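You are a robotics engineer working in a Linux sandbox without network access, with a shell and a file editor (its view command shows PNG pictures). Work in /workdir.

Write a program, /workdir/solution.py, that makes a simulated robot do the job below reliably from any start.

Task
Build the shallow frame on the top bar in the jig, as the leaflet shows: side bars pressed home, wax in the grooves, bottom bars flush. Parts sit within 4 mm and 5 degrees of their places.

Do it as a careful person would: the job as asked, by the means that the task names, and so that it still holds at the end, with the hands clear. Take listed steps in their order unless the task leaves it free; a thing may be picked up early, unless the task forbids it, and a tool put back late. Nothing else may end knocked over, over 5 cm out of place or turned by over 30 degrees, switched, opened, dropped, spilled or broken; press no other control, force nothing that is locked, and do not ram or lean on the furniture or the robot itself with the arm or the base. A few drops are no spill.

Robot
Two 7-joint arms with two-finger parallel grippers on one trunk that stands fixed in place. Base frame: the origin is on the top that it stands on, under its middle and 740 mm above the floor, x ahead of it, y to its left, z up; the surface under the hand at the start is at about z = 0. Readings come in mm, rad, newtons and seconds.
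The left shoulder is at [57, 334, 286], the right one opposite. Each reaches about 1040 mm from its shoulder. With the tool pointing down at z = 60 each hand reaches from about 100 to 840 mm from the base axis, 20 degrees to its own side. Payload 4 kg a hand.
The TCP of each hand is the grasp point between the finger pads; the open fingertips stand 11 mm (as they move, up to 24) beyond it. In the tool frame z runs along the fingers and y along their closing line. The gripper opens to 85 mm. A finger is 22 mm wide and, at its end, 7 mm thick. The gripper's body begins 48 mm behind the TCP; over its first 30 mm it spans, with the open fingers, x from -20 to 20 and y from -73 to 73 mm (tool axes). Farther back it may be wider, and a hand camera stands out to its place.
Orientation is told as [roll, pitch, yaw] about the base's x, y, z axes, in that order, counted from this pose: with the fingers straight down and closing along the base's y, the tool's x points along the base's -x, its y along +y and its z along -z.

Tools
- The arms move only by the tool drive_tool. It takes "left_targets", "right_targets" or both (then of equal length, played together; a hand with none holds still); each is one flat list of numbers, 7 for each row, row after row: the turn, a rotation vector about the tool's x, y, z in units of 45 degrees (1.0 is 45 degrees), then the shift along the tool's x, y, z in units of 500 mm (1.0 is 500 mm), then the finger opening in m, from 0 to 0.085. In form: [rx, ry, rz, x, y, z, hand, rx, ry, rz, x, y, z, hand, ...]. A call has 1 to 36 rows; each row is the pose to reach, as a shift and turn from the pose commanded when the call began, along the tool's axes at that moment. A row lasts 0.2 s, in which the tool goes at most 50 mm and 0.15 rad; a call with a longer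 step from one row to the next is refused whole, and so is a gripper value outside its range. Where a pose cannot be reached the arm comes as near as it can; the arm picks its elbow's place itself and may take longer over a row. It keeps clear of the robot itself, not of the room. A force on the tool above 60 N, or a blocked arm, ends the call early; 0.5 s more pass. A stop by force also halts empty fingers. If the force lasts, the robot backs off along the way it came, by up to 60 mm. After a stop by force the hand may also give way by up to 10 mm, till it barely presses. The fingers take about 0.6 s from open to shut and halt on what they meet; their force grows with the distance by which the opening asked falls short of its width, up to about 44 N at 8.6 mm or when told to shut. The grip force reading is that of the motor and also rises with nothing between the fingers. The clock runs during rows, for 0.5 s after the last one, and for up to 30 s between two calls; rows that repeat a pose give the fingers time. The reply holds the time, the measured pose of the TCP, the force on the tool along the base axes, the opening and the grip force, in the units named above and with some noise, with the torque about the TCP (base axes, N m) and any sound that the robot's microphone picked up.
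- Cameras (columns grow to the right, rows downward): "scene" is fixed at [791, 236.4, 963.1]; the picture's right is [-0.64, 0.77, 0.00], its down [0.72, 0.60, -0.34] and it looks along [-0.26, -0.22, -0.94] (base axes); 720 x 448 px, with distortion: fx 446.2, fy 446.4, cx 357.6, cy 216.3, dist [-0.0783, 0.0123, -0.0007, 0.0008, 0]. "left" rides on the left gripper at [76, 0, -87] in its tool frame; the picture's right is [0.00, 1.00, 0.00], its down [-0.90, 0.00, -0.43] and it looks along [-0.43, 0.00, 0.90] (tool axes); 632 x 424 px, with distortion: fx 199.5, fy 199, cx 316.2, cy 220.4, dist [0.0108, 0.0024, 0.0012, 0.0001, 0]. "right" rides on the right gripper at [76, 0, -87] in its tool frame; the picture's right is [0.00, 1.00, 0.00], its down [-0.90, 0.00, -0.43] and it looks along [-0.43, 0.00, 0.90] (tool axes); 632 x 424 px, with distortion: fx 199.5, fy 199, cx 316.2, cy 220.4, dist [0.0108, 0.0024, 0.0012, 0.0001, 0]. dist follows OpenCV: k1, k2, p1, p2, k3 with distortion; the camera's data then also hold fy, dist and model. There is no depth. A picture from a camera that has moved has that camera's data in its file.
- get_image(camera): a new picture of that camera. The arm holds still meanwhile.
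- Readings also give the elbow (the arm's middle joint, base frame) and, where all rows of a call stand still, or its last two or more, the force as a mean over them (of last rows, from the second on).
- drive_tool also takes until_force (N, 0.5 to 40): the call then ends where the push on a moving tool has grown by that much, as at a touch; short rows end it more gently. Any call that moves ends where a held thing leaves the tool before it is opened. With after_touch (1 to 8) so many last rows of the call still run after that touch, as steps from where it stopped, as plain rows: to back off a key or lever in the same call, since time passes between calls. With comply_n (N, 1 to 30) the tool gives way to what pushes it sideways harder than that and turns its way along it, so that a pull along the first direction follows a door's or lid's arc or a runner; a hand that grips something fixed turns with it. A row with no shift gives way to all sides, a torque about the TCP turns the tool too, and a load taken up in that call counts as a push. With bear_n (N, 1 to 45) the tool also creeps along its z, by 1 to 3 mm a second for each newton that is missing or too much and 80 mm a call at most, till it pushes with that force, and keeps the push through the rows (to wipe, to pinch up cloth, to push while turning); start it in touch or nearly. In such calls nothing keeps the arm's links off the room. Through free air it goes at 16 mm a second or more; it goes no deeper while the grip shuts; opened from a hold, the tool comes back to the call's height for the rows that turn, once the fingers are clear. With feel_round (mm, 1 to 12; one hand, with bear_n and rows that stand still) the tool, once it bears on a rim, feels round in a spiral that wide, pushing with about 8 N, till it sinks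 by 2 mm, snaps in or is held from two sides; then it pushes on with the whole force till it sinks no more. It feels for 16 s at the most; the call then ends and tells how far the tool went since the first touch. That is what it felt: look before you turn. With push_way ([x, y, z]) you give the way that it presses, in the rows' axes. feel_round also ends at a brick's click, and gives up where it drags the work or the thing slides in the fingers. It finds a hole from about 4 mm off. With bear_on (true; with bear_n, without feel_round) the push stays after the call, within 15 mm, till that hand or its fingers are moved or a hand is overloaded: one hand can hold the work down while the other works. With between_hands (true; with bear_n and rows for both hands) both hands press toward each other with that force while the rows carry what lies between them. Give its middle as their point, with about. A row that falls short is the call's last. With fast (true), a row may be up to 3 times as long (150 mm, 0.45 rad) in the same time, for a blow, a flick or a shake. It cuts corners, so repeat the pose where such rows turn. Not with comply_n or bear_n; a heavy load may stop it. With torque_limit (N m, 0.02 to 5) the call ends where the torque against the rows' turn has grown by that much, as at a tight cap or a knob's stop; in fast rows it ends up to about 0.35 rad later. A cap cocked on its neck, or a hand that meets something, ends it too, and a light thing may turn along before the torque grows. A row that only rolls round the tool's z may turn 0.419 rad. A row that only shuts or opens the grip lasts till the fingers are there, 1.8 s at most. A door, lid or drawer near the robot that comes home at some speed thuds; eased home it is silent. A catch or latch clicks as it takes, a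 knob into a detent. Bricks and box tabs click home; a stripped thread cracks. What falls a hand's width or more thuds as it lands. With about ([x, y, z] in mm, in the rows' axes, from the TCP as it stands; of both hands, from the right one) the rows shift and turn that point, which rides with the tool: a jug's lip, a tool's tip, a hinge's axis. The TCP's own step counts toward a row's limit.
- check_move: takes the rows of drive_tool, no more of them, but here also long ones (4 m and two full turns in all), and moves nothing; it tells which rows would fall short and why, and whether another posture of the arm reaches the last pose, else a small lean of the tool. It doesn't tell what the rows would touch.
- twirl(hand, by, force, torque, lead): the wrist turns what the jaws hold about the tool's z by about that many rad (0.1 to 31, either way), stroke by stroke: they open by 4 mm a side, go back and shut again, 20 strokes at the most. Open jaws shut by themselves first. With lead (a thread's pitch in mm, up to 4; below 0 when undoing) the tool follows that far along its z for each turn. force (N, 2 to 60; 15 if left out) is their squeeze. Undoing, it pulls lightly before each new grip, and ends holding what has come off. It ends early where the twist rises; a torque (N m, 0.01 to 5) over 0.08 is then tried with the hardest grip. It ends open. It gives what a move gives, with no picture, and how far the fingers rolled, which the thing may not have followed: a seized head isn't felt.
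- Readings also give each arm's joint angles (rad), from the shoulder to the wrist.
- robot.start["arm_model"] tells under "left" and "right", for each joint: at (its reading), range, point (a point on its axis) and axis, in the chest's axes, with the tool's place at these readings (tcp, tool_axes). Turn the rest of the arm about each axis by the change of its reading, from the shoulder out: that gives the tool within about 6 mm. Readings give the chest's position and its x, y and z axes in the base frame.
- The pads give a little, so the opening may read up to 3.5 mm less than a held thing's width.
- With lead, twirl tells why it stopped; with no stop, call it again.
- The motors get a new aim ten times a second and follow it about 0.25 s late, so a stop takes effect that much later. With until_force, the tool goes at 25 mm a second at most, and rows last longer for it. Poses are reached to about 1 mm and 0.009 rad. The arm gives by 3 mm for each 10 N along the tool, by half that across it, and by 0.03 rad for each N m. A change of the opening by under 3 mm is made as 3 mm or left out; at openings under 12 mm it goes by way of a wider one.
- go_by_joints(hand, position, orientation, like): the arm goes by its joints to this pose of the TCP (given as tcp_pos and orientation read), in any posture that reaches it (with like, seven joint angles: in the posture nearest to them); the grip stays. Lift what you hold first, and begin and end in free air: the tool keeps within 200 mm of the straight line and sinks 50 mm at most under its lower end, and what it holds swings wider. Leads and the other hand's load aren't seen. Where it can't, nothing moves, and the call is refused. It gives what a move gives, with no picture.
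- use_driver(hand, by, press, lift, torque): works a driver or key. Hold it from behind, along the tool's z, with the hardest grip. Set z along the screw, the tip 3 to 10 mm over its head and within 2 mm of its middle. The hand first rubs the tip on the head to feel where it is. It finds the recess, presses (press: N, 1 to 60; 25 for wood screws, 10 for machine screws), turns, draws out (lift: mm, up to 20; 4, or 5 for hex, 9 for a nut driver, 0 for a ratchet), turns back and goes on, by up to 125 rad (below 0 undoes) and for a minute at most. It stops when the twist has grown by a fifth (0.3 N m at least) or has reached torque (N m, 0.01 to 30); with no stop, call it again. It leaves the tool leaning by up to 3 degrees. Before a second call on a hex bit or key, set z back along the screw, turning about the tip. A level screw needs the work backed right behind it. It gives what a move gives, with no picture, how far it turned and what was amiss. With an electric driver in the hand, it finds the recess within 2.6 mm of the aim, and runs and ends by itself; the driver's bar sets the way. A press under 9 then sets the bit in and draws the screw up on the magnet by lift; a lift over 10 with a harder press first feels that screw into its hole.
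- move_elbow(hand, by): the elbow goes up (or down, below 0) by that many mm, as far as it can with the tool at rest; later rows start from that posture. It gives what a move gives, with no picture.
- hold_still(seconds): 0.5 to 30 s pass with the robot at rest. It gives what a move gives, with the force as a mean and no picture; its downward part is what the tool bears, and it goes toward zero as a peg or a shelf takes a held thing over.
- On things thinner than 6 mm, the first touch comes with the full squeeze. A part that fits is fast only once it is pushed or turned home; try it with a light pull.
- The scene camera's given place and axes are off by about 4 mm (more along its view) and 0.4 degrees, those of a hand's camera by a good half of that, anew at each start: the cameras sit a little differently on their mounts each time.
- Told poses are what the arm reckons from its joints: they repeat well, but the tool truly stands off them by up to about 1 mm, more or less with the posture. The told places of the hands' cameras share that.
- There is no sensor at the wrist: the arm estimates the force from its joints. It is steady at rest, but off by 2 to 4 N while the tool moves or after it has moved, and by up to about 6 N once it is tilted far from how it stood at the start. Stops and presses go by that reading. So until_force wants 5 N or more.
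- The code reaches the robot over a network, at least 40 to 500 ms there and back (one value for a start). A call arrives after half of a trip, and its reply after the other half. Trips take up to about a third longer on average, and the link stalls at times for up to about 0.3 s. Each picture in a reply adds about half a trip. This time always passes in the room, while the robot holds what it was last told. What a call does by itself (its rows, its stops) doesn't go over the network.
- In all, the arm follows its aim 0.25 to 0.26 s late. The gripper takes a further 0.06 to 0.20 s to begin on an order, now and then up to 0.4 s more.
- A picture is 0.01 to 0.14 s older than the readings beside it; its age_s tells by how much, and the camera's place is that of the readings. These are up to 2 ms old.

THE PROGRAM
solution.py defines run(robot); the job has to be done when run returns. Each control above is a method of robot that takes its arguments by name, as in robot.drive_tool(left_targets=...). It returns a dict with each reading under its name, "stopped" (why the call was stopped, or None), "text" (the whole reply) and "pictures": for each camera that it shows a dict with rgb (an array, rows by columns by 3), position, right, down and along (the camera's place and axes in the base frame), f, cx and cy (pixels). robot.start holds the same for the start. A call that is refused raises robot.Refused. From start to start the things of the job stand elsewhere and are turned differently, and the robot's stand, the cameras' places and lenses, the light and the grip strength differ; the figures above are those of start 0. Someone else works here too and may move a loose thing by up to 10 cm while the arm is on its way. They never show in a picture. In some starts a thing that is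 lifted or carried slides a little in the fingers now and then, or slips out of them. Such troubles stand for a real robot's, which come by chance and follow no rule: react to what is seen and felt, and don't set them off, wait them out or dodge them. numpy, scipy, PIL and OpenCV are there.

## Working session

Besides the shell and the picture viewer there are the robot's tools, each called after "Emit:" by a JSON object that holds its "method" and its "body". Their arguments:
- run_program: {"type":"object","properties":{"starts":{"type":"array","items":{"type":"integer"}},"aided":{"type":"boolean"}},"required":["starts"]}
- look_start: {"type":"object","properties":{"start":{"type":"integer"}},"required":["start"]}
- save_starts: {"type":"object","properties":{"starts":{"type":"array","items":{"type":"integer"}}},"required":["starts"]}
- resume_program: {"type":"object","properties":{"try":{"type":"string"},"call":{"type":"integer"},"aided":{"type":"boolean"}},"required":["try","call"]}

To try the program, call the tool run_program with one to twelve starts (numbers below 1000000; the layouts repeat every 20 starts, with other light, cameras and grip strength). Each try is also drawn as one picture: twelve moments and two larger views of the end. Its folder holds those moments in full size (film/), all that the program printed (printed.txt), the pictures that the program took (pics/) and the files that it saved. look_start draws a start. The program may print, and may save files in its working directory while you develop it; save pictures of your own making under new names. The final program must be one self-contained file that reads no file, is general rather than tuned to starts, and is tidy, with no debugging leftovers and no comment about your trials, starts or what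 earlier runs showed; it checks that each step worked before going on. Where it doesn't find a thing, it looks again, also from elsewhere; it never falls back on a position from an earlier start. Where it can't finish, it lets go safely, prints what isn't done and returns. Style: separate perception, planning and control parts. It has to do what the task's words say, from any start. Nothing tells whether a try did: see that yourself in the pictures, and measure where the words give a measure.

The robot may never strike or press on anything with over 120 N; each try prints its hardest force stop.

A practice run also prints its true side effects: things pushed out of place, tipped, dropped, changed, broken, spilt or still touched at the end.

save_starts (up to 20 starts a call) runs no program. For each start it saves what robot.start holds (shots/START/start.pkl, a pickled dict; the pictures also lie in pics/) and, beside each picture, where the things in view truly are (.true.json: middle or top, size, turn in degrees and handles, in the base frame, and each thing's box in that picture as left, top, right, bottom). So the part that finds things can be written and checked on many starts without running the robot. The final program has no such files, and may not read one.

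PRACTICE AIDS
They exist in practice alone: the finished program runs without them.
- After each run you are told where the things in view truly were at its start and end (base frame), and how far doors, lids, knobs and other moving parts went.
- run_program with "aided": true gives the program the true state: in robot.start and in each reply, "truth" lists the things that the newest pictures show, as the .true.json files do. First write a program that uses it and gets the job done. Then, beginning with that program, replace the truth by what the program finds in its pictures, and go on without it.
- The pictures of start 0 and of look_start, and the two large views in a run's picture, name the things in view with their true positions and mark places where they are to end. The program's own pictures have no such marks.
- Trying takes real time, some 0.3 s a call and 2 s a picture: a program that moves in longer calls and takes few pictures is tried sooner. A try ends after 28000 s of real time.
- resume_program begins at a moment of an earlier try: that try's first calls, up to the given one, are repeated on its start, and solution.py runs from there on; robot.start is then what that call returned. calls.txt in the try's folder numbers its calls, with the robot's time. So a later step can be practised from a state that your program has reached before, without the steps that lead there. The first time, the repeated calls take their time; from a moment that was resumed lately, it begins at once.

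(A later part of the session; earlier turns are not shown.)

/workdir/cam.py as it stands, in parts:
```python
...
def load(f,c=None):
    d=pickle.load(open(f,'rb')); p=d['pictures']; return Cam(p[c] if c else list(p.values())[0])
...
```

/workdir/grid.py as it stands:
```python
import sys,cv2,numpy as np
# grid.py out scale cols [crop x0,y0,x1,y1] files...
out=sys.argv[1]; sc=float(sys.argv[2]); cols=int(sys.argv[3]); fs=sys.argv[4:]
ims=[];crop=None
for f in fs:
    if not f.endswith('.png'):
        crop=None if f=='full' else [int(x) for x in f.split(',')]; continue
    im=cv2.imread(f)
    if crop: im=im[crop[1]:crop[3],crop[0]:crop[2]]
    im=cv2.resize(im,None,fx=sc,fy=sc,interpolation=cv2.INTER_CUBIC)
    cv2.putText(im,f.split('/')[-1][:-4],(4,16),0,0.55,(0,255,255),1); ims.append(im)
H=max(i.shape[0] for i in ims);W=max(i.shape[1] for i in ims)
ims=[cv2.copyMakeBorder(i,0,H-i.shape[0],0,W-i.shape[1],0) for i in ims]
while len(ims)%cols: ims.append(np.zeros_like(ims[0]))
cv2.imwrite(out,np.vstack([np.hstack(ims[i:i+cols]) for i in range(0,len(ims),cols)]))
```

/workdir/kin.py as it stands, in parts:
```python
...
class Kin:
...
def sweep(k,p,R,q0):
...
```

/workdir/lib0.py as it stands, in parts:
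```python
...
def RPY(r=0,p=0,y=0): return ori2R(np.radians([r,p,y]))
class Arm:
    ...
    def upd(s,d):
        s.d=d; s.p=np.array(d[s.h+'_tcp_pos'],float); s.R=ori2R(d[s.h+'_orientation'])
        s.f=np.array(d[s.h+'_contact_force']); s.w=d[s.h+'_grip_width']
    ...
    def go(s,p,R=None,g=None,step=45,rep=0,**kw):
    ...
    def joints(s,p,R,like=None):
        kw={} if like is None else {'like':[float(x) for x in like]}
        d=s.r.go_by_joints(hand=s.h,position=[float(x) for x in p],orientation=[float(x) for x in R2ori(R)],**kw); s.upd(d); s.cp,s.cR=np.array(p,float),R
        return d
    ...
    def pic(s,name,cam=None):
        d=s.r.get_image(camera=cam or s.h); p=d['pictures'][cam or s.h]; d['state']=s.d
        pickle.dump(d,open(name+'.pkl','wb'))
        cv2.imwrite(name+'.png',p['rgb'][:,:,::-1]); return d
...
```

Emit:
{"method": "run_program", "body": {"starts": [12,1,2,3,4,5,6,7,8,9], "aided": true}}

```text
start 12: the program ran to its end; ended at 207 s after 166 calls; force stops 0; side effects: none; picture: runs/018_start12/film.png
truly, at the start (base frame, mm): wax foundation sheet middle [480.0, -37.0, 70.0], turned 180.0 degrees; frame bottom bar middle [452.0, 164.0, 4.0], turned 171.0 degrees; frame bottom bar middle [480.0, 77.0, 18.0], turned 180.0 degrees; frame side bar middle [715.0, -35.0, 78.0], turned -90.0 degrees; frame side bar middle [245.0, -35.0, 78.0], turned -90.0 degrees; leaflet middle [418.0, -263.0, 133.0], turned 159.0 degrees; frame top bar middle [480.0, 32.0, 23.0], turned 180.0 degrees
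truly, at the end (base frame, mm): wax foundation sheet middle [480.0, 32.0, 88.0], turned 180.0 degrees; frame bottom bar middle [481.0, 38.0, 150.0], turned 180.0 degrees; frame bottom bar middle [480.0, 26.0, 150.0], turned 180.0 degrees; frame side bar middle [306.0, 32.0, 84.0], turned 180.0 degrees; frame side bar middle [653.0, 32.0, 84.0], turned 0.0 degrees; frame top bar middle [480.0, 32.0, 23.0], turned 180.0 degrees; leaflet middle [418.0, -263.0, 133.0], turned 159.0 degrees
far [([0.1, -0.7], 16.0)]
  snap between 14.8 16.9 dp [ 0.   0.1 -1.2]
   SLIDE side 80.8 tcp [450.  60. 320.] rel [27. -0. 39.] -> [29. -1. 44.] tilt 0 2 [197.0, 337.0]
near [([-0.7, 2.6], 24.0), ([0.2, 2.7], 15.0)]
  snap between 8.2 14.1 dp [ 0.5 -0.2 -1.2]
   SLIDE wax 134.1 tcp [480. -37. 150.] rel [-0.  0. 40.] -> [-0.  0. 45.] tilt 1 0 [43.0, 167.0]
wax hover [481.0, 33.0, 223.0] 0 [161.0, 285.0] [480.4  33.  269.2]
   99:0.2/1.0/-0.01/-0.1 80:0.4/0.1/0.10/1.0 71:0.0/-0.1/0.12/0.4 64:0.4/1.0/0.13/0.5 56:0.6/1.0/0.29/1.1 48:0.1/0.2/0.20/0.7 37:-0.1/0.0/0.08/-0.1 26:0.0/-1.5/0.18/-0.5
wax [480.0, 32.0, 88.0] 0 [26.0, 150.0]
bar [480.  77.  18.] 0 rel [ 0.  -0.1 19.8] 8.1 False
  hover [481.0, 26.0, 170.0] 1 [166.0, 175.0]
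  set [480.0, 26.0, 150.0] 0 [146.0, 154.0]
bar [452. 164.   4.] 0 rel [-0.8 -0.1 21.9] 8.1 False
  hover [481.0, 38.0, 168.0] 0 [164.0, 173.0]
  set [481.0, 38.0, 150.0] 0 [146.0, 154.0]

start 1: the program ran to its end; ended at 292 s after 224 calls; force stops 0; side effects: none; picture: runs/018_start1/film.png
truly, at the start (base frame, mm): wax foundation sheet middle [580.0, -37.0, 70.0], turned 180.0 degrees; frame bottom bar middle [667.0, 128.0, 16.0], turned 176.0 degrees; frame bottom bar middle [580.0, 77.0, 18.0], turned 180.0 degrees; frame side bar middle [815.0, -35.0, 78.0], turned -90.0 degrees; frame side bar middle [345.0, -35.0, 78.0], turned -90.0 degrees; leaflet middle [521.0, -251.0, 133.0], turned -163.0 degrees; frame top bar middle [580.0, 32.0, 23.0], turned 180.0 degrees
truly, at the end (base frame, mm): wax foundation sheet middle [580.0, 32.0, 88.0], turned -180.0 degrees; frame bottom bar middle [581.0, 38.0, 150.0], turned -180.0 degrees; frame bottom bar middle [581.0, 27.0, 154.0], turned -180.0 degrees; frame side bar middle [407.0, 32.0, 84.0], turned 180.0 degrees; frame side bar middle [754.0, 32.0, 84.0], turned 0.0 degrees; frame top bar middle [580.0, 32.0, 23.0], turned -180.0 degrees; leaflet middle [521.0, -251.0, 133.0], turned -163.0 degrees
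   SLIDE side 30.1 tcp [345. -35. 169.] rel [17.  1. 36.] -> [21.  1. 45.] tilt 0 1 [49.0, 189.0]
far [([0.4, 0.1], 24.0), ([1.2, -0.1], 24.0), ([-0.5, -0.4], 24.0), ([0.7, 0.8], 24.0), ([0.1, -0.6], 24.0), ([1.2, -0.1], 24.0), ([-2.5, -0.4], 16.0)]
  snap between 15.4 17.3 dp [ 0.   0.2 -1.3]
near [([-0.4, -0.2], 32.0), ([1.3, 0.6], 32.0), ([-1.7, -0.1], 24.0), ([0.2, 0.7], 24.0), ([-0.4, -1.3], 24.0), ([2.2, -0.4], 32.0), ([-2.6, -1.2], 24.0), ([-0.1, 2.1], 15.0)]
  snap between 14.1 17.9 dp [-0.2 -0.7 -1.4]
wax hover [580.0, 32.0, 223.0] 0 [161.0, 285.0] [579.8  31.8 262.9]
   99:-0.3/0.3/0.51/1.8
wax [580.0, 32.0, 88.0] 0 [26.0, 150.0]
bar [580.  77.  18.] 0 rel [-0.6  0.6 19.2] 8.0 False
  hover [581.0, 27.0, 171.0] 0 [166.0, 175.0]
  set [581.0, 27.0, 154.0] 1 [146.0, 162.0]
bar [667. 128.  16.] 4 rel [-0.2  1.  22.9] 8.0 False
  hover [580.0, 39.0, 167.0] 4 [151.0, 184.0]
  set [581.0, 38.0, 150.0] 0 [146.0, 154.0]

start 2: the program ran to its end; ended at 188 s after 172 calls; force stops 0; side effects: sf low1 is still touched; sf wax is still touched; picture: runs/018_start2/film.png
truly, at the start (base frame, mm): wax foundation sheet middle [580.0, -37.0, 70.0], turned 180.0 degrees; frame bottom bar middle [534.0, 153.0, 14.0], turned -164.0 degrees; frame bottom bar middle [582.0, 68.0, 18.0], turned 179.0 degrees; frame side bar middle [815.0, -35.0, 78.0], turned -90.0 degrees; frame side bar middle [345.0, -35.0, 78.0], turned -90.0 degrees; frame top bar middle [580.0, 32.0, 23.0], turned 180.0 degrees; leaflet middle [704.0, -274.0, 133.0], turned -160.0 degrees
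truly, at the end (base frame, mm): wax foundation sheet middle [581.0, 28.0, 88.0], turned 180.0 degrees; frame bottom bar middle [534.0, 153.0, 14.0], turned -164.0 degrees; frame bottom bar middle [582.0, 68.0, 18.0], turned 179.0 degrees; frame side bar middle [406.0, 29.0, 85.0], turned -180.0 degrees; frame side bar middle [753.0, 28.0, 85.0], turned 0.0 degrees; frame top bar middle [580.0, 32.0, 24.0], turned 180.0 degrees; leaflet middle [704.0, -274.0, 133.0], turned -160.0 degrees
far [([0.0, 0.1], 16.0)]
  snap between 12.3 14.3 dp [-0.3 -0.1 -1. ]
   SLIDE side 56.5 tcp [450.  60. 321.] rel [27.  0. 39.] -> [29.  0. 44.] tilt 0 2 [198.0, 338.0]
   SLIDE side 64.9 tcp [449.  60. 320.] rel [29.  0. 44.] -> [28.  0. 46.] tilt 2 64 [253.0, 344.0]
near [([-0.5, 5.9], 24.0), ([0.7, 6.1], 24.0), ([-0.9, 5.9], 24.0), ([0.1, 6.1], 24.0), ([-0.1, 4.4], 24.0), ([2.4, 5.9], 32.0), ([-2.5, 5.4], 24.0), ([0.2, 8.4], 15.0)]
  no snap [-0.9 -1.2 26.6] [ 0.3 -0.8 -0.6]
  snap between 14.2 17.3 dp [ 0.3 -0.5 -1.9]
wax hover [580.0, 32.0, 224.0] 0 [161.0, 286.0] [580.1  32.  262.8]
   98:0.4/0.6/-0.07/0.0 79:0.2/1.1/-0.25/-1.3 71:0.3/1.0/-0.25/-0.5 63:0.3/0.5/-0.07/0.1 55:0.5/1.0/-0.07/0.3 47:0.5/1.7/0.11/0.6 37:0.5/2.1/-0.08/0.2 26:0.6/2.0/-0.09/-0.5
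wax [581.0, 32.0, 88.0] 0 [26.0, 150.0]
DROPPED bottom 186.0 [583.3  73.9  46. ]
   wax foundation sheet [581.0, 28.0, 88.0] 180.0 3
   frame bottom bar [534.0, 153.0, 14.0] -164.0 11
   frame bottom bar [582.0, 68.0, 18.0] 179.0 3
   frame side bar [406.0, 29.0, 85.0] -180.0 3
   frame side bar [753.0, 29.0, 85.0] 0.0 3
   frame top bar [580.0, 32.0, 24.0] 180.0 3
   leaflet [704.0, -274.0, 133.0] -160.0 0

start 3: the program ran to its end; ended at 100 s after 94 calls; force stops 0; side effects: sf side1 is still touched; picture: runs/018_start3/film.png
truly, at the start (base frame, mm): wax foundation sheet middle [580.0, -37.0, 70.0], turned 180.0 degrees; frame bottom bar middle [556.0, 165.0, 12.0], turned 165.0 degrees; frame bottom bar middle [580.0, 77.0, 18.0], turned 180.0 degrees; frame side bar middle [815.0, -35.0, 78.0], turned -90.0 degrees; frame side bar middle [345.0, -35.0, 78.0], turned -90.0 degrees; leaflet middle [611.0, -259.0, 133.0], turned -172.0 degrees; frame top bar middle [580.0, 32.0, 23.0], turned 180.0 degrees
truly, at the end (base frame, mm): wax foundation sheet middle [580.0, -37.0, 70.0], turned 180.0 degrees; frame bottom bar middle [556.0, 165.0, 12.0], turned 165.0 degrees; frame bottom bar middle [580.0, 77.0, 18.0], turned 180.0 degrees; frame side bar middle [815.0, -35.0, 78.0], turned -90.0 degrees; frame side bar middle [751.0, 26.0, 108.0], turned 0.0 degrees; frame top bar middle [580.0, 32.0, 23.0], turned -180.0 degrees; leaflet middle [611.0, -259.0, 133.0], turned -172.0 degrees
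[([0.7, -2.7], 24.0), ([1.5, -2.9], 24.0), ([-0.5, -2.8], 32.0), ([0.1, -2.2], 32.0), ([0.3, -4.4], 32.0), ([2.2, -3.5], 32.0), ([-1.2, -2.7], 32.0), ([0.5, -1.7], 32.0), ([-0.1, -4.6], 32.0), ([3.4, -2.4], 31.0), ([-2.7, -3.1], 32.0), ([0.5, -0.2], 32.0), ([-0.2, -6.0], 32.0)]
DROPPED side 97.8 [753.1  26.  147. ]
   wax foundation sheet [580.0, -37.0, 70.0] 180.0 1
   frame bottom bar [556.0, 165.0, 12.0] 165.0 3
   frame bottom bar [580.0, 77.0, 18.0] 180.0 0
   frame side bar [815.0, -35.0, 78.0] -90.0 0
   frame side bar [751.0, 26.0, 108.0] 0.0 7
   frame top bar [580.0, 32.0, 23.0] -180.0 0
   leaflet [611.0, -259.0, 133.0] -172.0 0

start 4: the program ran to its end; ended at 171 s after 165 calls; force stops 0; side effects: none; picture: runs/018_start4/film.png
truly, at the start (base frame, mm): wax foundation sheet middle [580.0, -37.0, 70.0], turned 180.0 degrees; frame bottom bar middle [533.0, 152.0, 4.0], turned -173.0 degrees; frame bottom bar middle [580.0, 77.0, 18.0], turned 180.0 degrees; frame side bar middle [815.0, -35.0, 78.0], turned -90.0 degrees; frame side bar middle [345.0, -35.0, 78.0], turned -90.0 degrees; leaflet middle [471.0, -268.0, 133.0], turned -169.0 degrees; frame top bar middle [580.0, 32.0, 23.0], turned 180.0 degrees
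truly, at the end (base frame, mm): wax foundation sheet middle [580.0, 31.0, 88.0], turned 180.0 degrees; frame bottom bar middle [581.0, 38.0, 150.0], turned 180.0 degrees; frame bottom bar middle [580.0, 26.0, 150.0], turned 180.0 degrees; frame side bar middle [407.0, 32.0, 84.0], turned 180.0 degrees; frame side bar middle [754.0, 32.0, 84.0], turned 0.0 degrees; frame top bar middle [580.0, 32.0, 23.0], turned 180.0 degrees; leaflet middle [471.0, -268.0, 133.0], turned -169.0 degrees
   SHORT [ 0.3 -0.3  3.2] [0.122, 1.185, -1.161, 0.941, 1.393, 1.251, 2.107]
far [([0.2, 0.4], 16.0)]
  snap between 12.6 15.0 dp [-0.3 -0.3 -0.9]
near [([0.3, 0.3], 16.0)]
  snap between 5.7 10.6 dp [-0.1 -0.3 -1.2]
wax hover [580.0, 32.0, 223.0] 0 [160.0, 285.0] [579.7  32.1 262.5]
   99:0.5/-1.3/0.10/0.5 80:0.3/1.0/0.17/0.6 72:-0.1/-0.6/-0.02/0.2 63:-0.2/-0.2/0.05/0.4 56:-0.2/0.3/-0.07/0.9 48:0.3/0.0/-0.01/0.3 38:-0.2/0.4/0.19/0.8 27:0.0/1.1/0.04/-0.5
wax [580.0, 31.0, 88.0] 0 [26.0, 150.0]
bar [580.  77.  18.] 0 rel [ 0.  -0.  19.8] 8.2 False
  hover [580.0, 26.0, 170.0] 2 [165.0, 175.0]
  set [580.0, 26.0, 150.0] 0 [146.0, 154.0]
bar [533. 152.   4.] 90 rel [-0.3  0.3 22.2] 8.2 False
  hover [581.0, 37.0, 168.0] 90 [163.0, 173.0]
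  set [581.0, 38.0, 150.0] 90 [146.0, 154.0]

start 5: the program ran to its end; ended at 242 s after 204 calls; force stops 0; side effects: none; picture: runs/018_start5/film.png
truly, at the start (base frame, mm): wax foundation sheet middle [580.0, -37.0, 70.0], turned 180.0 degrees; frame bottom bar middle [563.0, 165.0, 4.0], turned 177.0 degrees; frame bottom bar middle [580.0, 77.0, 18.0], turned 180.0 degrees; frame side bar middle [815.0, -35.0, 78.0], turned -90.0 degrees; frame side bar middle [345.0, -35.0, 78.0], turned -90.0 degrees; leaflet middle [458.0, -255.0, 133.0], turned -179.0 degrees; frame top bar middle [580.0, 32.0, 23.0], turned 180.0 degrees
truly, at the end (base frame, mm): wax foundation sheet middle [580.0, 32.0, 88.0], turned 180.0 degrees; frame bottom bar middle [580.0, 39.0, 150.0], turned 180.0 degrees; frame bottom bar middle [580.0, 26.0, 150.0], turned 180.0 degrees; frame side bar middle [407.0, 32.0, 84.0], turned 180.0 degrees; frame side bar middle [754.0, 32.0, 84.0], turned 0.0 degrees; frame top bar middle [580.0, 32.0, 23.0], turned 180.0 degrees; leaflet middle [458.0, -255.0, 133.0], turned -179.0 degrees
   SLIDE side 33.8 tcp [753.  31. 261.] rel [17.  0. 36.] -> [19.  0. 36.] tilt 0 3 [150.0, 290.0]
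far [([3.6, 0.4], 24.0), ([4.1, -0.5], 24.0), ([3.3, 0.2], 24.0), ([3.6, 0.7], 24.0), ([3.6, 0.0], 24.0), ([5.7, 0.2], 24.0), ([2.1, -1.0], 24.0), ([4.1, 2.8], 24.0), ([4.5, -2.1], 24.0), ([7.4, -0.2], 24.0), ([0.7, -0.1], 16.0)]
  snap between 11.3 12.5 dp [ 0.8  0.3 -1.3]
   SLIDE side 134.3 tcp [408.  32. 156.] rel [28. -0. 38.] -> [30.  1. 40.] tilt 0 1 [36.0, 176.0]
near [([-0.1, -0.2], 16.0)]
  snap between 6.7 12.3 dp [-0.1 -0.4 -1.1]
wax hover [580.0, 32.0, 223.0] 0 [161.0, 285.0] [580.1  32.2 262.6]
   99:-0.1/-0.7/-0.17/-0.7 79:-0.1/-0.7/-0.37/-0.9
wax [580.0, 32.0, 88.0] 0 [26.0, 150.0]
bar [580.  77.  18.] 0 rel [-0.   0.  19.1] 8.0 False
  hover [580.0, 27.0, 170.0] 1 [165.0, 174.0]
  set [580.0, 26.0, 150.0] 0 [146.0, 154.0]
bar [563. 165.   4.] 0 rel [ 0.2 -0.3 21.4] 8.0 False
  hover [579.0, 38.0, 167.0] 0 [162.0, 171.0]
  set [580.0, 39.0, 150.0] 0 [146.0, 154.0]

start 6: the program ran to its end; ended at 218 s after 164 calls; force stops 0; side effects: none; picture: runs/018_start6/film.png
truly, at the start (base frame, mm): wax foundation sheet middle [580.0, -37.0, 70.0], turned 180.0 degrees; frame bottom bar middle [656.0, 146.0, 4.0], turned 173.0 degrees; frame bottom bar middle [580.0, 77.0, 18.0], turned 180.0 degrees; frame side bar middle [815.0, -35.0, 78.0], turned -90.0 degrees; frame side bar middle [345.0, -35.0, 78.0], turned -90.0 degrees; leaflet middle [637.0, -254.0, 133.0], turned -166.0 degrees; frame top bar middle [580.0, 32.0, 23.0], turned 180.0 degrees
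truly, at the end (base frame, mm): wax foundation sheet middle [580.0, 32.0, 88.0], turned 180.0 degrees; frame bottom bar middle [606.0, 72.0, 18.0], turned 177.0 degrees; frame bottom bar middle [580.0, 26.0, 150.0], turned 180.0 degrees; frame side bar middle [406.0, 32.0, 84.0], turned -180.0 degrees; frame side bar middle [753.0, 32.0, 84.0], turned 0.0 degrees; frame top bar middle [580.0, 32.0, 23.0], turned 180.0 degrees; leaflet middle [637.0, -254.0, 133.0], turned -166.0 degrees
   SLIDE side 30.5 tcp [344. -35. 288.] rel [17.  0. 36.] -> [20. -0. 41.] tilt 0 1 [172.0, 312.0]
   SLIDE side 33.9 tcp [520.  62. 300.] rel [20. -0. 41.] -> [21.  0. 45.] tilt 1 1 [180.0, 320.0]
   SLIDE side 39.2 tcp [754.  33. 158.] rel [21.  0. 45.] -> [24.  0. 49.] tilt 1 1 [34.0, 173.0]
far [([0.2, 0.6], 23.0), ([1.2, 0.4], 24.0), ([-1.7, 0.1], 16.0)]
  snap between 19.5 20.7 dp [ 1.3 -0.1 -1.3]
near [([-0.4, 0.2], 16.0)]
  snap between 13.5 16.4 dp [ 0.1  0.  -1.3]
wax hover [580.0, 32.0, 223.0] 0 [161.0, 285.0] [580.1  32.2 262.8]
   99:0.1/0.4/0.07/1.0 79:-0.2/0.4/0.02/0.0 71:0.1/0.4/0.11/0.9 64:0.0/1.1/-0.06/-0.1 56:0.1/0.5/0.06/1.0 48:0.4/0.0/0.17/1.3 38:-0.1/-0.7/-0.13/-0.7 27:0.1/1.0/-0.07/-0.4
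wax [580.0, 32.0, 88.0] 0 [26.0, 150.0]
bar [580.  77.  18.] 0 rel [-0.4 -0.4 19.5] 8.0 False
  hover [580.0, 26.0, 171.0] 2 [167.0, 175.0]
  set [580.0, 26.0, 150.0] 0 [146.0, 154.0]
bar [656. 146.   4.] 90 rel [-0.1  0.  22.4] 8.0 False
   >> 214.8 heard: thud | stopped in row 3 (left hand): the held thing left the tool; the commanded pose is now the measured one
   SLIDE bottom 214.8 tcp [580.  39. 224.] rel [-0.  0. 22.] -> [  0. -14.  74.] tilt 90 0 [146.0, 154.0]
DROPPED bottom 214.8 [580.2  39.4 223.6]
   wax foundation sheet [580.0, 32.0, 88.0] 180.0 0
   frame bottom bar [606.0, 72.0, 18.0] 177.0 90
   frame bottom bar [580.0, 26.0, 150.0] 180.0 0
   frame side bar [406.0, 32.0, 84.0] -180.0 0
   frame side bar [753.0, 32.0, 84.0] 0.0 0
   frame top bar [580.0, 32.0, 23.0] 180.0 0
   leaflet [637.0, -254.0, 133.0] -166.0 0

start 7: the program ran to its end; ended at 109 s after 88 calls; force stops 0; side effects: sf side1 is still touched; picture: runs/018_start7/film.png
truly, at the start (base frame, mm): wax foundation sheet middle [580.0, -37.0, 70.0], turned 180.0 degrees; frame bottom bar middle [611.0, 141.0, 4.0], turned 177.0 degrees; frame bottom bar middle [576.0, 84.0, 18.0], turned -179.0 degrees; frame side bar middle [815.0, -35.0, 78.0], turned -90.0 degrees; frame side bar middle [345.0, -35.0, 78.0], turned -90.0 degrees; frame top bar middle [580.0, 32.0, 23.0], turned 180.0 degrees; leaflet middle [682.0, -262.0, 133.0], turned 178.0 degrees
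truly, at the end (base frame, mm): wax foundation sheet middle [580.0, -37.0, 70.0], turned 180.0 degrees; frame bottom bar middle [611.0, 141.0, 4.0], turned 177.0 degrees; frame bottom bar middle [576.0, 84.0, 18.0], turned -179.0 degrees; frame side bar middle [815.0, -35.0, 78.0], turned -90.0 degrees; frame side bar middle [748.0, 29.0, 107.0], turned 0.0 degrees; frame top bar middle [580.0, 32.0, 23.0], turned 180.0 degrees; leaflet middle [682.0, -262.0, 133.0], turned 178.0 degrees
   SLIDE side 38.0 tcp [753.  31. 261.] rel [17.  0. 36.] -> [20. -0. 41.] tilt 0 2 [146.0, 285.0]
   SLIDE side 69.8 tcp [755.  32. 146.] rel [20. -0. 41.] -> [21.  0. 39.] tilt 2 4 [32.0, 172.0]
   SLIDE side 97.1 tcp [750.  31. 151.] rel [21.  0. 39.] -> [23. -0. 37.] tilt 4 11 [38.0, 177.0]
[([0.7, 0.3], 23.0), ([2.6, -0.1], 24.0), ([-0.4, -0.1], 32.0), ([0.3, 0.6], 32.0), ([1.4, -0.8], 32.0), ([1.8, 0.2], 32.0), ([-1.6, -0.9], 32.0), ([0.2, 1.9], 32.0), ([-0.3, -1.5], 32.0), ([3.7, 0.7], 32.0), ([-2.5, 0.3], 32.0), ([0.2, 3.2], 32.0), ([0.5, -2.9], 32.0)]
DROPPED side 106.3 [753.2  28.9 149.8]
   wax foundation sheet [580.0, -37.0, 70.0] 180.0 1
   frame bottom bar [611.0, 141.0, 4.0] 177.0 0
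   frame bottom bar [576.0, 84.0, 18.0] -179.0 0
   frame side bar [815.0, -35.0, 78.0] -90.0 0
   frame side bar [748.0, 29.0, 107.0] 0.0 12
   frame top bar [580.0, 32.0, 23.0] 180.0 0
   leaflet [682.0, -262.0, 133.0] 178.0 0

start 8: the program ran to its end; ended at 164 s after 157 calls; force stops 0; side effects: none; picture: runs/018_start8/film.png
truly, at the start (base frame, mm): wax foundation sheet middle [580.0, -37.0, 70.0], turned 180.0 degrees; frame bottom bar middle [582.0, 150.0, 4.0], turned -177.0 degrees; frame bottom bar middle [580.0, 77.0, 18.0], turned 180.0 degrees; frame side bar middle [815.0, -35.0, 78.0], turned -90.0 degrees; frame side bar middle [345.0, -35.0, 78.0], turned -90.0 degrees; leaflet middle [499.0, -282.0, 133.0], turned -175.0 degrees; frame top bar middle [580.0, 32.0, 23.0], turned 180.0 degrees
truly, at the end (base frame, mm): wax foundation sheet middle [580.0, 33.0, 88.0], turned -180.0 degrees; frame bottom bar middle [578.0, 75.0, 18.0], turned 178.0 degrees; frame bottom bar middle [581.0, 26.0, 150.0], turned 180.0 degrees; frame side bar middle [407.0, 32.0, 84.0], turned 180.0 degrees; frame side bar middle [754.0, 32.0, 84.0], turned 0.0 degrees; frame top bar middle [580.0, 32.0, 23.0], turned 180.0 degrees; leaflet middle [499.0, -282.0, 133.0], turned -175.0 degrees
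   SLIDE side 32.3 tcp [754.  33. 152.] rel [17.  1. 36.] -> [19.  0. 38.] tilt 0 2 [39.0, 179.0]
far [([2.8, -0.2], 24.0), ([3.1, -0.3], 24.0), ([1.6, 0.2], 16.0)]
  snap between 15.7 18.0 dp [-0.2  0.1 -1.3]
near [([0.0, 0.3], 16.0)]
  snap between 6.6 11.7 dp [ 0.3 -0.3 -1.3]
wax hover [580.0, 32.0, 223.0] 0 [161.0, 285.0] [580.1  31.8 263. ]
   SLIDE wax 129.6 tcp [580.  32. 141.] rel [-0.  0. 40.] -> [ 0.  1. 45.] tilt 1 0 [33.0, 158.0]
   99:-0.5/-2.0/0.29/1.3 79:-0.5/0.4/0.33/1.4 71:-0.6/0.4/-0.05/-0.6 63:-0.5/-0.3/-0.11/-1.0 56:-0.3/-1.3/0.13/0.2 47:-0.6/-2.3/0.19/1.3 37:0.1/-1.7/0.04/-0.1 29:0.6/0.0/-0.16/-0.2
wax [580.0, 33.0, 88.0] 0 [26.0, 150.0]
bar [580.  77.  18.] 0 rel [-0.6  0.2 19.4] 8.0 False
  hover [581.0, 27.0, 171.0] 2 [167.0, 175.0]
  set [581.0, 26.0, 150.0] 0 [146.0, 154.0]
bar [582. 150.   4.] 0 rel [-0.5  0.7 21.7] 8.0 False
   >> 162.4 heard: thud | stopped in row 3 (left hand): the held thing left the tool; the commanded pose is now the measured one
   SLIDE bottom 162.4 tcp [580.  38. 224.] rel [-1.  1. 22.] -> [ -1. -12.  74.] tilt 0 0 [146.0, 154.0]
DROPPED bottom 162.4 [579.7  37.6 224.1]
   wax foundation sheet [580.0, 33.0, 88.0] -180.0 0
   frame bottom bar [578.0, 75.0, 18.0] 178.0 0
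   frame bottom bar [581.0, 26.0, 150.0] 180.0 0
   frame side bar [407.0, 32.0, 84.0] 180.0 0
   frame side bar [754.0, 32.0, 84.0] 0.0 0
   frame top bar [580.0, 32.0, 23.0] 180.0 0
   leaflet [499.0, -282.0, 133.0] -175.0 0

start 9: the program ran to its end; ended at 194 s after 166 calls; force stops 0; side effects: none; picture: runs/018_start9/film.png
truly, at the start (base frame, mm): wax foundation sheet middle [580.0, -37.0, 70.0], turned 180.0 degrees; frame bottom bar middle [606.0, 155.0, 12.0], turned -168.0 degrees; frame bottom bar middle [580.0, 77.0, 18.0], turned 180.0 degrees; frame side bar middle [815.0, -35.0, 78.0], turned -90.0 degrees; frame side bar middle [345.0, -35.0, 78.0], turned -90.0 degrees; leaflet middle [524.0, -262.0, 133.0], turned -172.0 degrees; frame top bar middle [580.0, 32.0, 23.0], turned 180.0 degrees
truly, at the end (base frame, mm): wax foundation sheet middle [580.0, 32.0, 88.0], turned 180.0 degrees; frame bottom bar middle [580.0, 38.0, 150.0], turned 180.0 degrees; frame bottom bar middle [580.0, 26.0, 150.0], turned 180.0 degrees; frame side bar middle [406.0, 32.0, 84.0], turned 180.0 degrees; frame side bar middle [753.0, 32.0, 84.0], turned 0.0 degrees; frame top bar middle [580.0, 32.0, 23.0], turned 180.0 degrees; leaflet middle [524.0, -262.0, 133.0], turned -172.0 degrees
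   >> 4.0 the right upper arm leant on something, up to 39 N | stopped in row 3 (right hand): the arm was blocked; the commanded pose is now the measured one
   >> 5.2 the right upper arm leant on something, up to 6 N
far [([-2.1, -0.1], 16.0)]
  snap between 12.5 15.4 dp [ 0.2 -0.3 -1.2]
near [([-2.3, 0.1], 24.0), ([-1.2, -0.5], 16.0)]
  snap between 13.2 19.0 dp [ 0.4  0.2 -1.1]
wax hover [580.0, 32.0, 223.0] 0 [161.0, 285.0] [579.9  31.7 262.1]
   99:0.0/0.3/0.00/-0.3 79:-0.4/0.5/0.20/0.7 71:0.0/0.6/0.28/1.0 63:0.0/0.6/0.08/0.5 55:0.1/0.6/-0.10/-0.2 47:-0.5/-0.2/0.02/0.0 37:0.3/0.0/0.09/0.8 26:0.5/-0.1/0.15/1.2
wax [580.0, 32.0, 88.0] 0 [26.0, 150.0]
bar [580.  77.  18.] 0 rel [-0.4  0.6 20.1] 8.2 False
  hover [580.0, 26.0, 170.0] 0 [166.0, 174.0]
  set [580.0, 26.0, 150.0] 0 [146.0, 154.0]
bar [606. 155.  12.] 3 rel [-0.1  0.1 22.1] 8.2 False
  hover [580.0, 39.0, 168.0] 2 [158.0, 179.0]
  set [580.0, 38.0, 150.0] 0 [146.0, 154.0]
```

```bash
cd /workdir && python - <<'E'
import pickle,numpy as np
from kin import *
np.set_printoptions(precision=2,suppress=True,linewidth=160)
for i in range(20):
    d=pickle.load(open('shots/%d/start.pkl'%i,'rb')); print(i,np.round(d['right_tcp_pos']),np.round(d['right_elbow']),np.round(d['left_tcp_pos']),np.round(d['left_elbow']))
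import glob
for r in sorted(glob.glob('runs/018*')):
    for f in glob.glob(r+'/01_over.pkl'):
        s=pickle.load(open(f,'rb'))['state']; print(r,s['right_tcp_pos'],s['right_elbow'],s['right_joint angles'])
E
python grid.py v/a.png 1.1 2 shots/9/pics/000_scene.png shots/9/pics/000_right.png runs/018_start9/01_wax_hr.png runs/018_start9/05_vnear.png
```

```text
0 [ 420. -188.  322.] [ 168. -366.  691.] [402. 224. 358.] [193. 459. 664.]
1 [ 436. -147.  273.] [ 205. -336.  681.] [416. 194. 292.] [153. 338. 696.]
2 [ 437. -144.  272.] [ 207. -335.  680.] [427. 169. 314.] [177. 349. 690.]
3 [ 423. -180.  337.] [ 186. -384.  684.] [416. 195. 333.] [184. 403. 681.]
4 [ 439. -136.  266.] [ 218. -335.  676.] [470. 273. 335.] [193. 418. 675.]
5 [ 444. -118.  317.] [ 211. -322.  679.] [426. 173. 278.] [178. 336. 690.]
6 [ 435. -148.  316.] [ 196. -343.  684.] [492. 231. 273.] [241. 403. 659.]
7 [ 441. -130.  260.] [ 223. -331.  674.] [469. 274. 298.] [212. 447. 660.]
8 [ 525. -246.  268.] [ 266. -412.  644.] [469. 275. 328.] [214. 458. 656.]
9 [ 497. -220.  256.] [ 258. -406.  649.] [502. 206. 292.] [268. 412. 643.]
10 [ 439. -137.  344.] [ 199. -338.  683.] [476. 262. 312.] [197. 396. 678.]
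11 [ 435. -150.  355.] [ 180. -331.  689.] [428. 167. 296.] [186. 351. 687.]
12 [ 437. -143.  304.] [ 203. -344.  681.] [467. 278. 270.] [295. 541. 564.]
13 [ 441. -130.  302.] [ 213. -335.  678.] [480. 255. 339.] [210. 414. 670.]
14 [ 438. -139.  352.] [ 187. -327.  687.] [522. 294. 282.] [264. 471. 626.]
15 [ 493. -229.  309.] [ 235. -406.  661.] [416. 196. 276.] [166. 354. 693.]
16 [ 442. -129.  303.] [ 209. -330.  680.] [411. 206. 321.] [137. 344. 699.]
17 [ 434. -150.  324.] [ 192. -344.  685.] [471. 271. 329.] [194. 415. 675.]
18 [ 502. -209.  271.] [ 266. -408.  644.] [417. 195. 330.] [187. 408. 679.]
19 [ 415. -198.  334.] [ 157. -372.  693.] [421. 186. 320.] [155. 341. 696.]
runs/018_start1 [330.0, -300.1, 449.3] [23.1, -334.1, 704.9] [-0.045, -0.087, -0.133, 1.484, -0.01, 1.744, 3.053]
runs/018_start12 [330.5, -299.9, 449.6] [21.9, -332.1, 705.0] [-0.086, -0.087, -0.164, 1.484, -0.016, 1.744, 3.056]
runs/018_start2 [329.8, -300.2, 450.0] [22.1, -332.8, 705.0] [-0.075, -0.087, -0.157, 1.482, -0.014, 1.745, 3.058]
runs/018_start3 [330.0, -299.8, 449.9] [21.9, -331.9, 705.0] [-0.089, -0.087, -0.168, 1.482, -0.016, 1.745, 3.06]
runs/018_start4 [329.7, -299.5, 450.0] [22.0, -333.0, 705.0] [-0.068, -0.087, -0.152, 1.482, -0.014, 1.745, 3.056]
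runs/018_start5 [329.9, -300.0, 450.0] [22.0, -332.0, 705.0] [-0.082, -0.087, -0.164, 1.482, -0.014, 1.745, 3.06]
runs/018_start6 [330.3, -300.3, 449.7] [23.1, -333.1, 705.1] [-0.072, -0.086, -0.154, 1.48, -0.014, 1.747, 3.054]
runs/018_start7 [329.9, -299.9, 449.8] [22.9, -332.1, 704.8] [-0.087, -0.086, -0.169, 1.48, -0.014, 1.749, 3.056]
runs/018_start8 [330.3, -300.1, 449.8] [22.1, -330.8, 704.9] [-0.119, -0.086, -0.195, 1.482, -0.017, 1.745, 3.061]
runs/018_start9 [450.3, -238.9, 449.2] [237.1, -441.9, 650.9] [-0.511, 0.536, -1.478, 1.119, 0.571, 1.913, 2.409]
```

View /workdir/v/a.png

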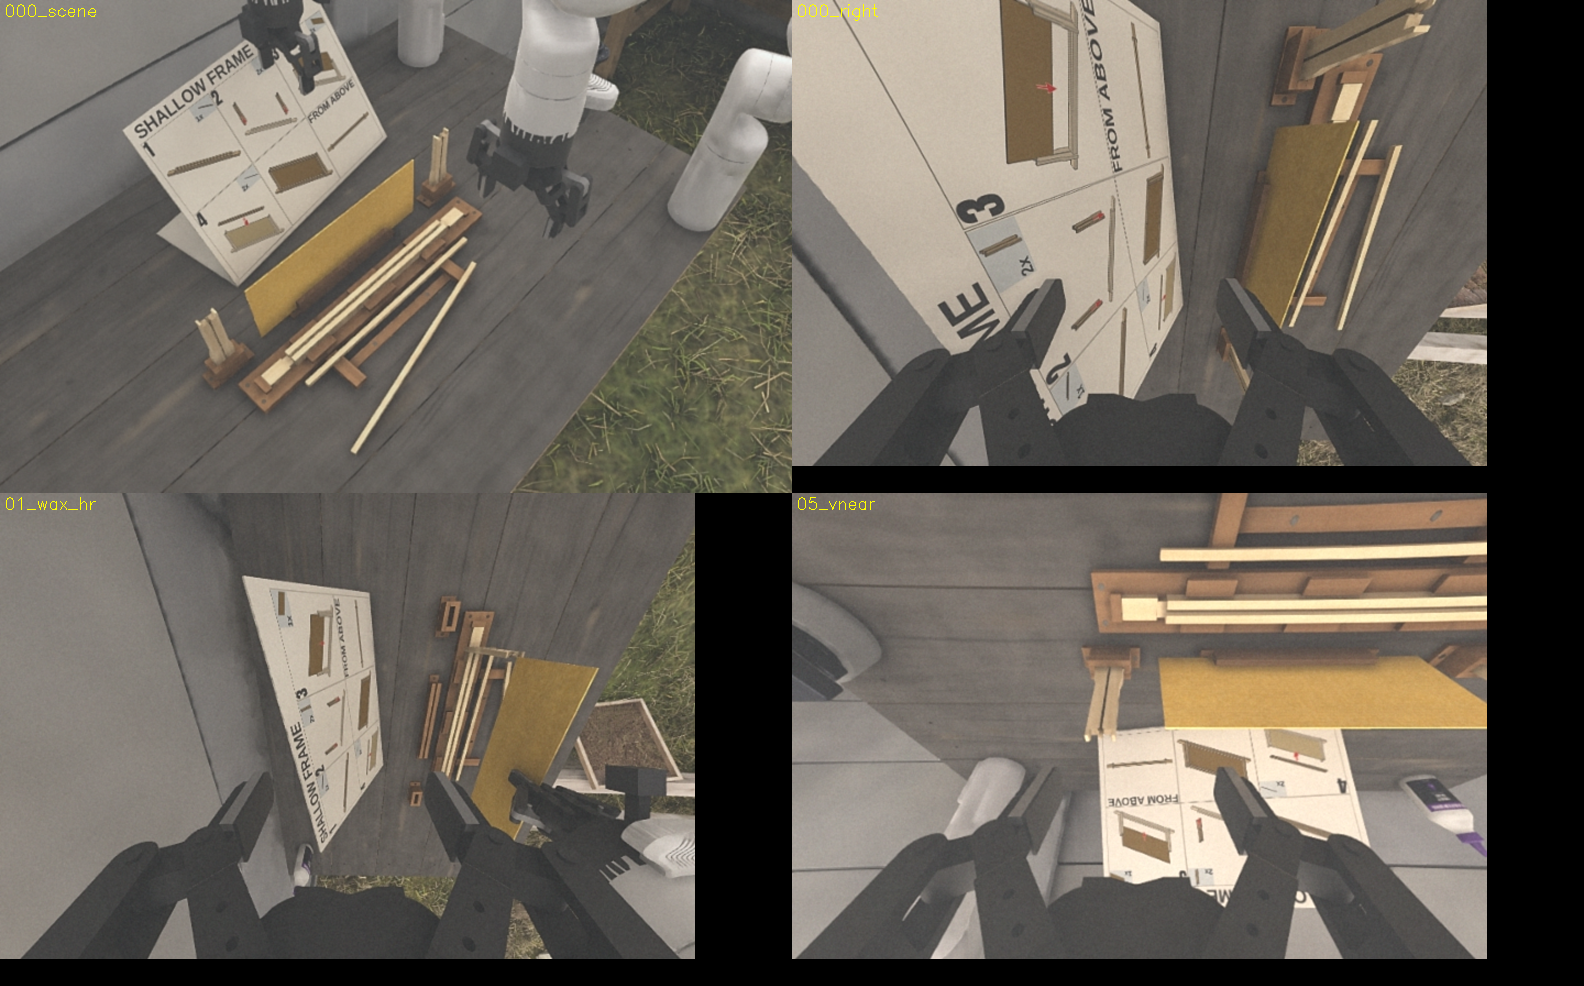

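```bash
cd /workdir && python grid.py v/a.png 2.2 6 260,60,380,340 runs/018_start{1,2,5,6,9,12}/*near_h24.png runs/018_start{1,2,5,6,9,7}/*far_h24.png
```

```text
(no output)
```

View /workdir/v/a.png

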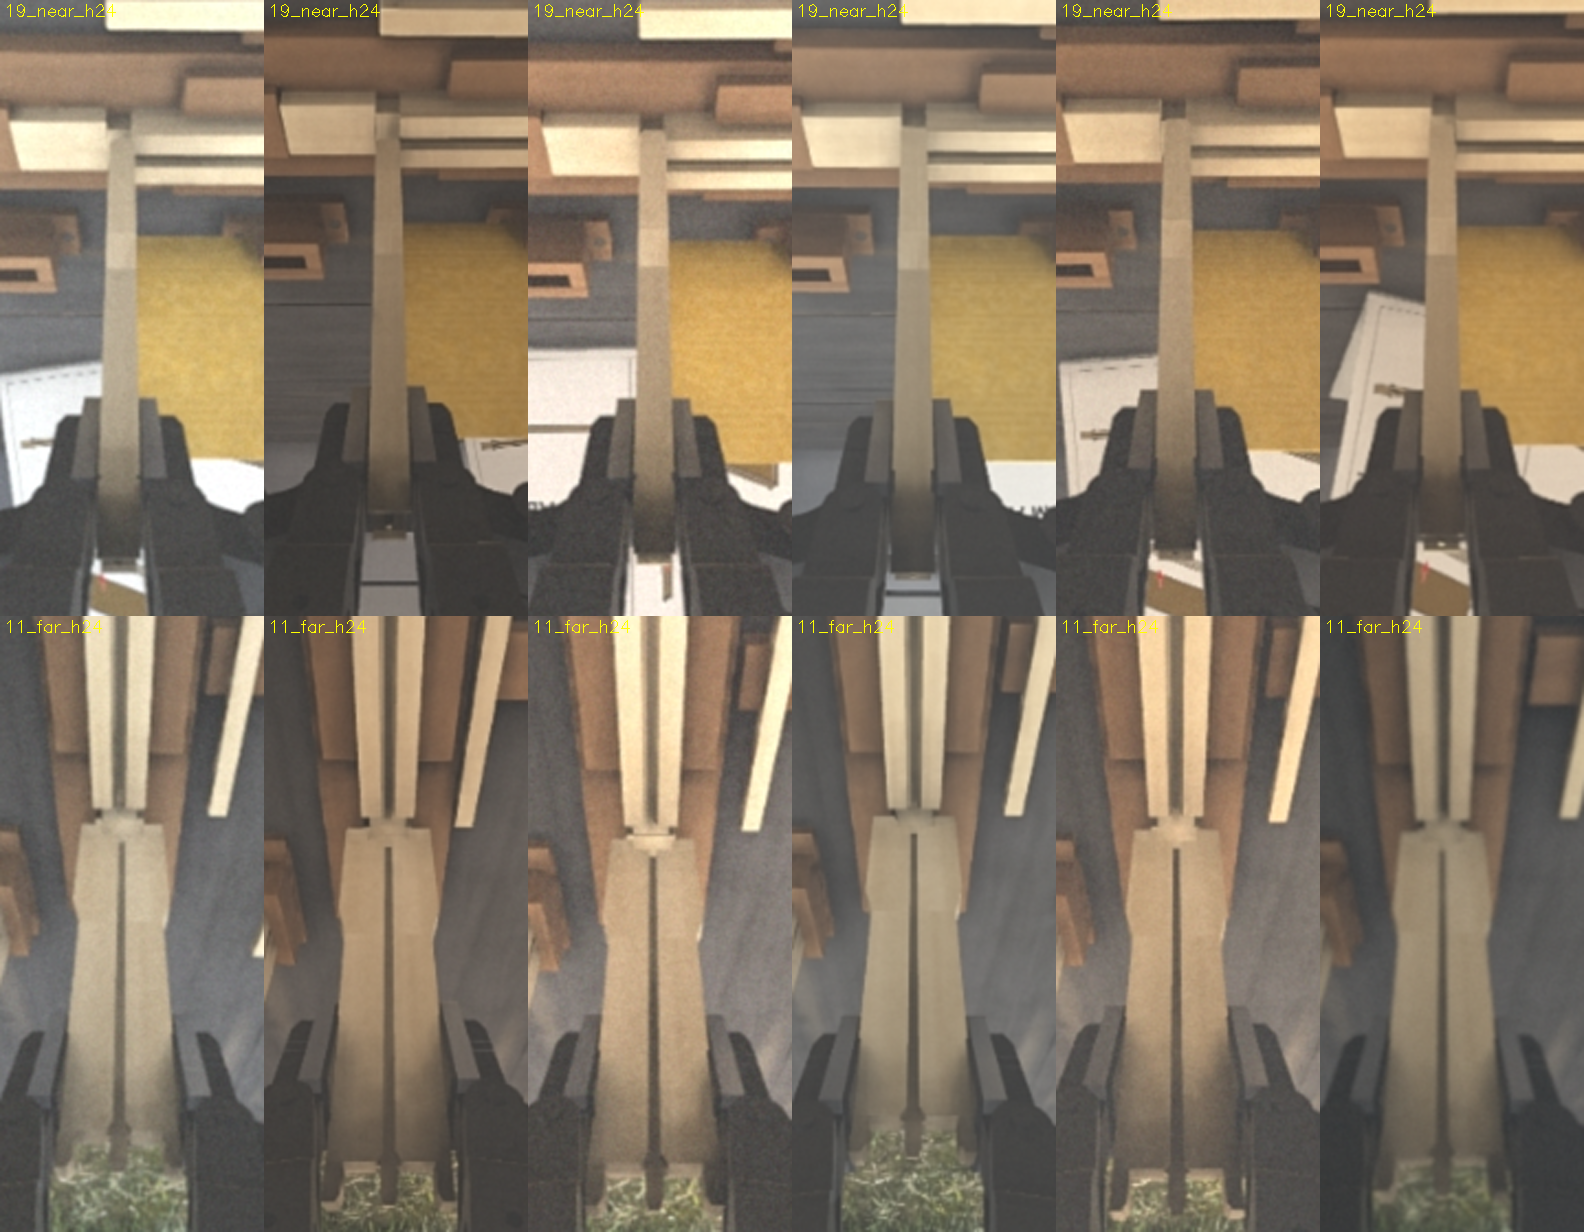

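```bash
cd /workdir && python - <<'E'
import pickle,numpy as np
from kin import *
np.set_printoptions(precision=2,suppress=True,linewidth=160)
d=pickle.load(open('shots/0/start.pkl','rb')); k=Kin(d,'left')
QB=[-0.14,1.01,-1.46,2.02,1.21,0.82,2.88]
for p,R in [((406,32,135),RPY(0,-35,-90)),((406,32,220),RPY(0,-35,-90)),((306,32,135),RPY(0,-35,-90))]:
    print(p)
    for i,q,el,e in sweep(k,np.array(p,float),R,QB):
        if i%4==0 and abs(i)<=20: print('  ',i,q,el.round(),round(e,1))
E
```

```text
(406, 32, 135)
   -20 [-0.02  2.   -2.57  2.08  1.73  2.02  3.01] [443. 355. 112.] 0.0
   -16 [-0.18  1.89 -2.33  2.07  1.65  1.78  2.99] [451. 417. 156.] 0.0
   -12 [-0.31  1.75 -2.11  2.07  1.57  1.52  3.  ] [452. 469. 218.] 0.0
   -8 [-0.4   1.57 -1.9   2.06  1.48  1.26  3.02] [442. 506. 292.] 0.0
   -4 [-0.46  1.38 -1.71  2.06  1.37  0.99  3.08] [424. 523. 372.] 0.0
   4 [-0.46  1.03 -1.37  2.06  1.03  0.56  3.34] [375. 499. 508.] 0.0
   8 [-0.43  0.91 -1.23  2.06  0.78  0.43  3.56] [355. 475. 549.] 0.0
   12 [-0.39  0.83 -1.11  2.06  0.52  0.36  3.81] [340. 454. 575.] 0.0
   16 [-0.34  0.76 -1.01  2.07  0.24  0.33  4.07] [327. 435. 593.] 0.0
   20 [-0.29  0.71 -0.92  2.07 -0.03  0.32  4.33] [316. 416. 608.] 0.0
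(406, 32, 220)
   -20 [ 0.08  1.82 -2.73  1.97  1.61  2.14  2.9 ] [469. 316. 184.] 0.0
   -16 [-0.09  1.73 -2.5   1.97  1.52  1.89  2.92] [473. 385. 221.] 0.0
   -12 [-0.24  1.61 -2.28  1.96  1.43  1.64  2.96] [465. 446. 275.] 0.0
   -8 [-0.36  1.45 -2.08  1.96  1.32  1.38  3.02] [445. 492. 340.] 0.0
   -4 [-0.45  1.28 -1.9   1.96  1.19  1.14  3.12] [415. 518. 412.] 0.0
   4 [-0.53  0.94 -1.57  1.96  0.8   0.76  3.45] [345. 511. 538.] 0.0
   8 [-0.53  0.81 -1.43  1.96  0.56  0.65  3.67] [314. 490. 581.] 0.0
   12 [-0.5   0.7  -1.29  1.96  0.3   0.59  3.91] [288. 466. 612.] 0.0
   16 [-0.45  0.6  -1.15  1.96  0.04  0.57  4.15] [266. 440. 636.] 0.0
   20 [-0.37  0.51 -0.98  1.96 -0.21  0.58  4.39] [246. 410. 655.] 0.0
(306, 32, 135)
   -20 [ 0.    1.91 -2.45  2.36  1.6   1.94  2.59] [458. 345. 149.] 0.0
   -16 [-0.15  1.78 -2.23  2.35  1.59  1.67  2.6 ] [466. 408. 204.] 0.0
   -12 [-0.27  1.61 -2.03  2.35  1.57  1.39  2.62] [461. 458. 274.] 0.0
   -8 [-0.36  1.42 -1.85  2.35  1.55  1.11  2.64] [443. 490. 355.] 0.0
   -4 [-0.42  1.21 -1.67  2.35  1.51  0.83  2.67] [413. 501. 438.] 0.0
   4 [-0.41  0.83 -1.31  2.35  1.31  0.31  2.86] [336. 461. 575.] 0.0
   8 [-0.37  0.72 -1.19  2.35  1.08  0.18  3.09] [312. 437. 605.] 0.0
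   12 [-0.34  0.67 -1.12  2.35  0.8   0.13  3.37] [301. 424. 618.] 0.0
   16 [-0.32  0.65 -1.08  2.35  0.52  0.1   3.64] [294. 417. 625.] 0.0
   20 [-0.3   0.63 -1.05  2.35  0.24  0.09  3.93] [289. 411. 630.] 0.0
```

```bash
cd /workdir && cat > body.py <<'E'
PI=np.pi
def run(robot):
    L=Arm(robot,'left'); Rt=Arm(robot,'right')
    def S(a,t): print(t,a.d['time'],a.p,np.array(a.d[a.h+'_joint angles']).round(2),np.round(a.d[a.h+'_elbow']))
    S(Rt,'r0'); d=robot.move_elbow(hand='right',by=80); Rt.upd(d); S(Rt,'r1'); print(d['text'][-200:])
    Rt.go([Rt.p[0],Rt.p[1],350],RPY()); S(Rt,'r2')
    Rt.go([500,-190,340],RPY(25,0,0),g=0); S(Rt,'r3'); Rt.pic('obs')
    L.go([L.p[0],L.p[1],380],RPY())
    like=[-0.15,0.45,-1.33,1.5,0.7-PI,-1.46,1.95-PI]
    try: L.joints([400,100,380],RPY(0,-15,0),like); S(L,'direct')
    except robot.Refused as e:
        print('refused',e)
    if L.d['left_joint angles'][5]>0:
        L.joints([600,180,520],RPY(0,-75,0),[-0.15,0.45,-1.0,1.5,0.7,0.3,1.95]); S(L,'a')
        q=np.array(L.d['left_joint angles']); q[4]-=PI; q[5]*=-1; q[6]-=PI
        L.joints([600,180,520],RPY(0,-75,0),q); S(L,'b')
        L.joints([400,100,380],RPY(0,-15,0),like); S(L,'c')
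    x0=580
    for p,R in [([x0+170,0,230],RPY(0,-30,0)),([x0-60,32,260],RPY(0,-10,0)),([x0-200,30,260],RPY(0,-25,-90)),([x0-235,0,200],RPY(0,-25,-90)),([x0-60,60,300],RPY(0,-25,0)),([x0+173,32,200],RPY(0,-25,0)),([x0+200,-10,220],RPY(0,-35,0)),([x0-60,60,300],RPY(0,-35,-45)),([x0-173,32,260],RPY(0,-35,-90)),([x0-173,32,170],RPY(0,-35,-90)),([x0-173,32,260],RPY(0,-35,-90)),([x0,32,260],RPY()),([x0,-20,200],RPY()),([x0,165,200],RPY(0,0,16)),([x0,165,60],RPY(0,0,-16)),([x0,120,100],RPY(-25,0,0)),([x0,120,260],RPY())]:
        L.go(p,R); S(L,'')
E
cat lib0.py body.py > solution.py
```

```text
(no output)
```

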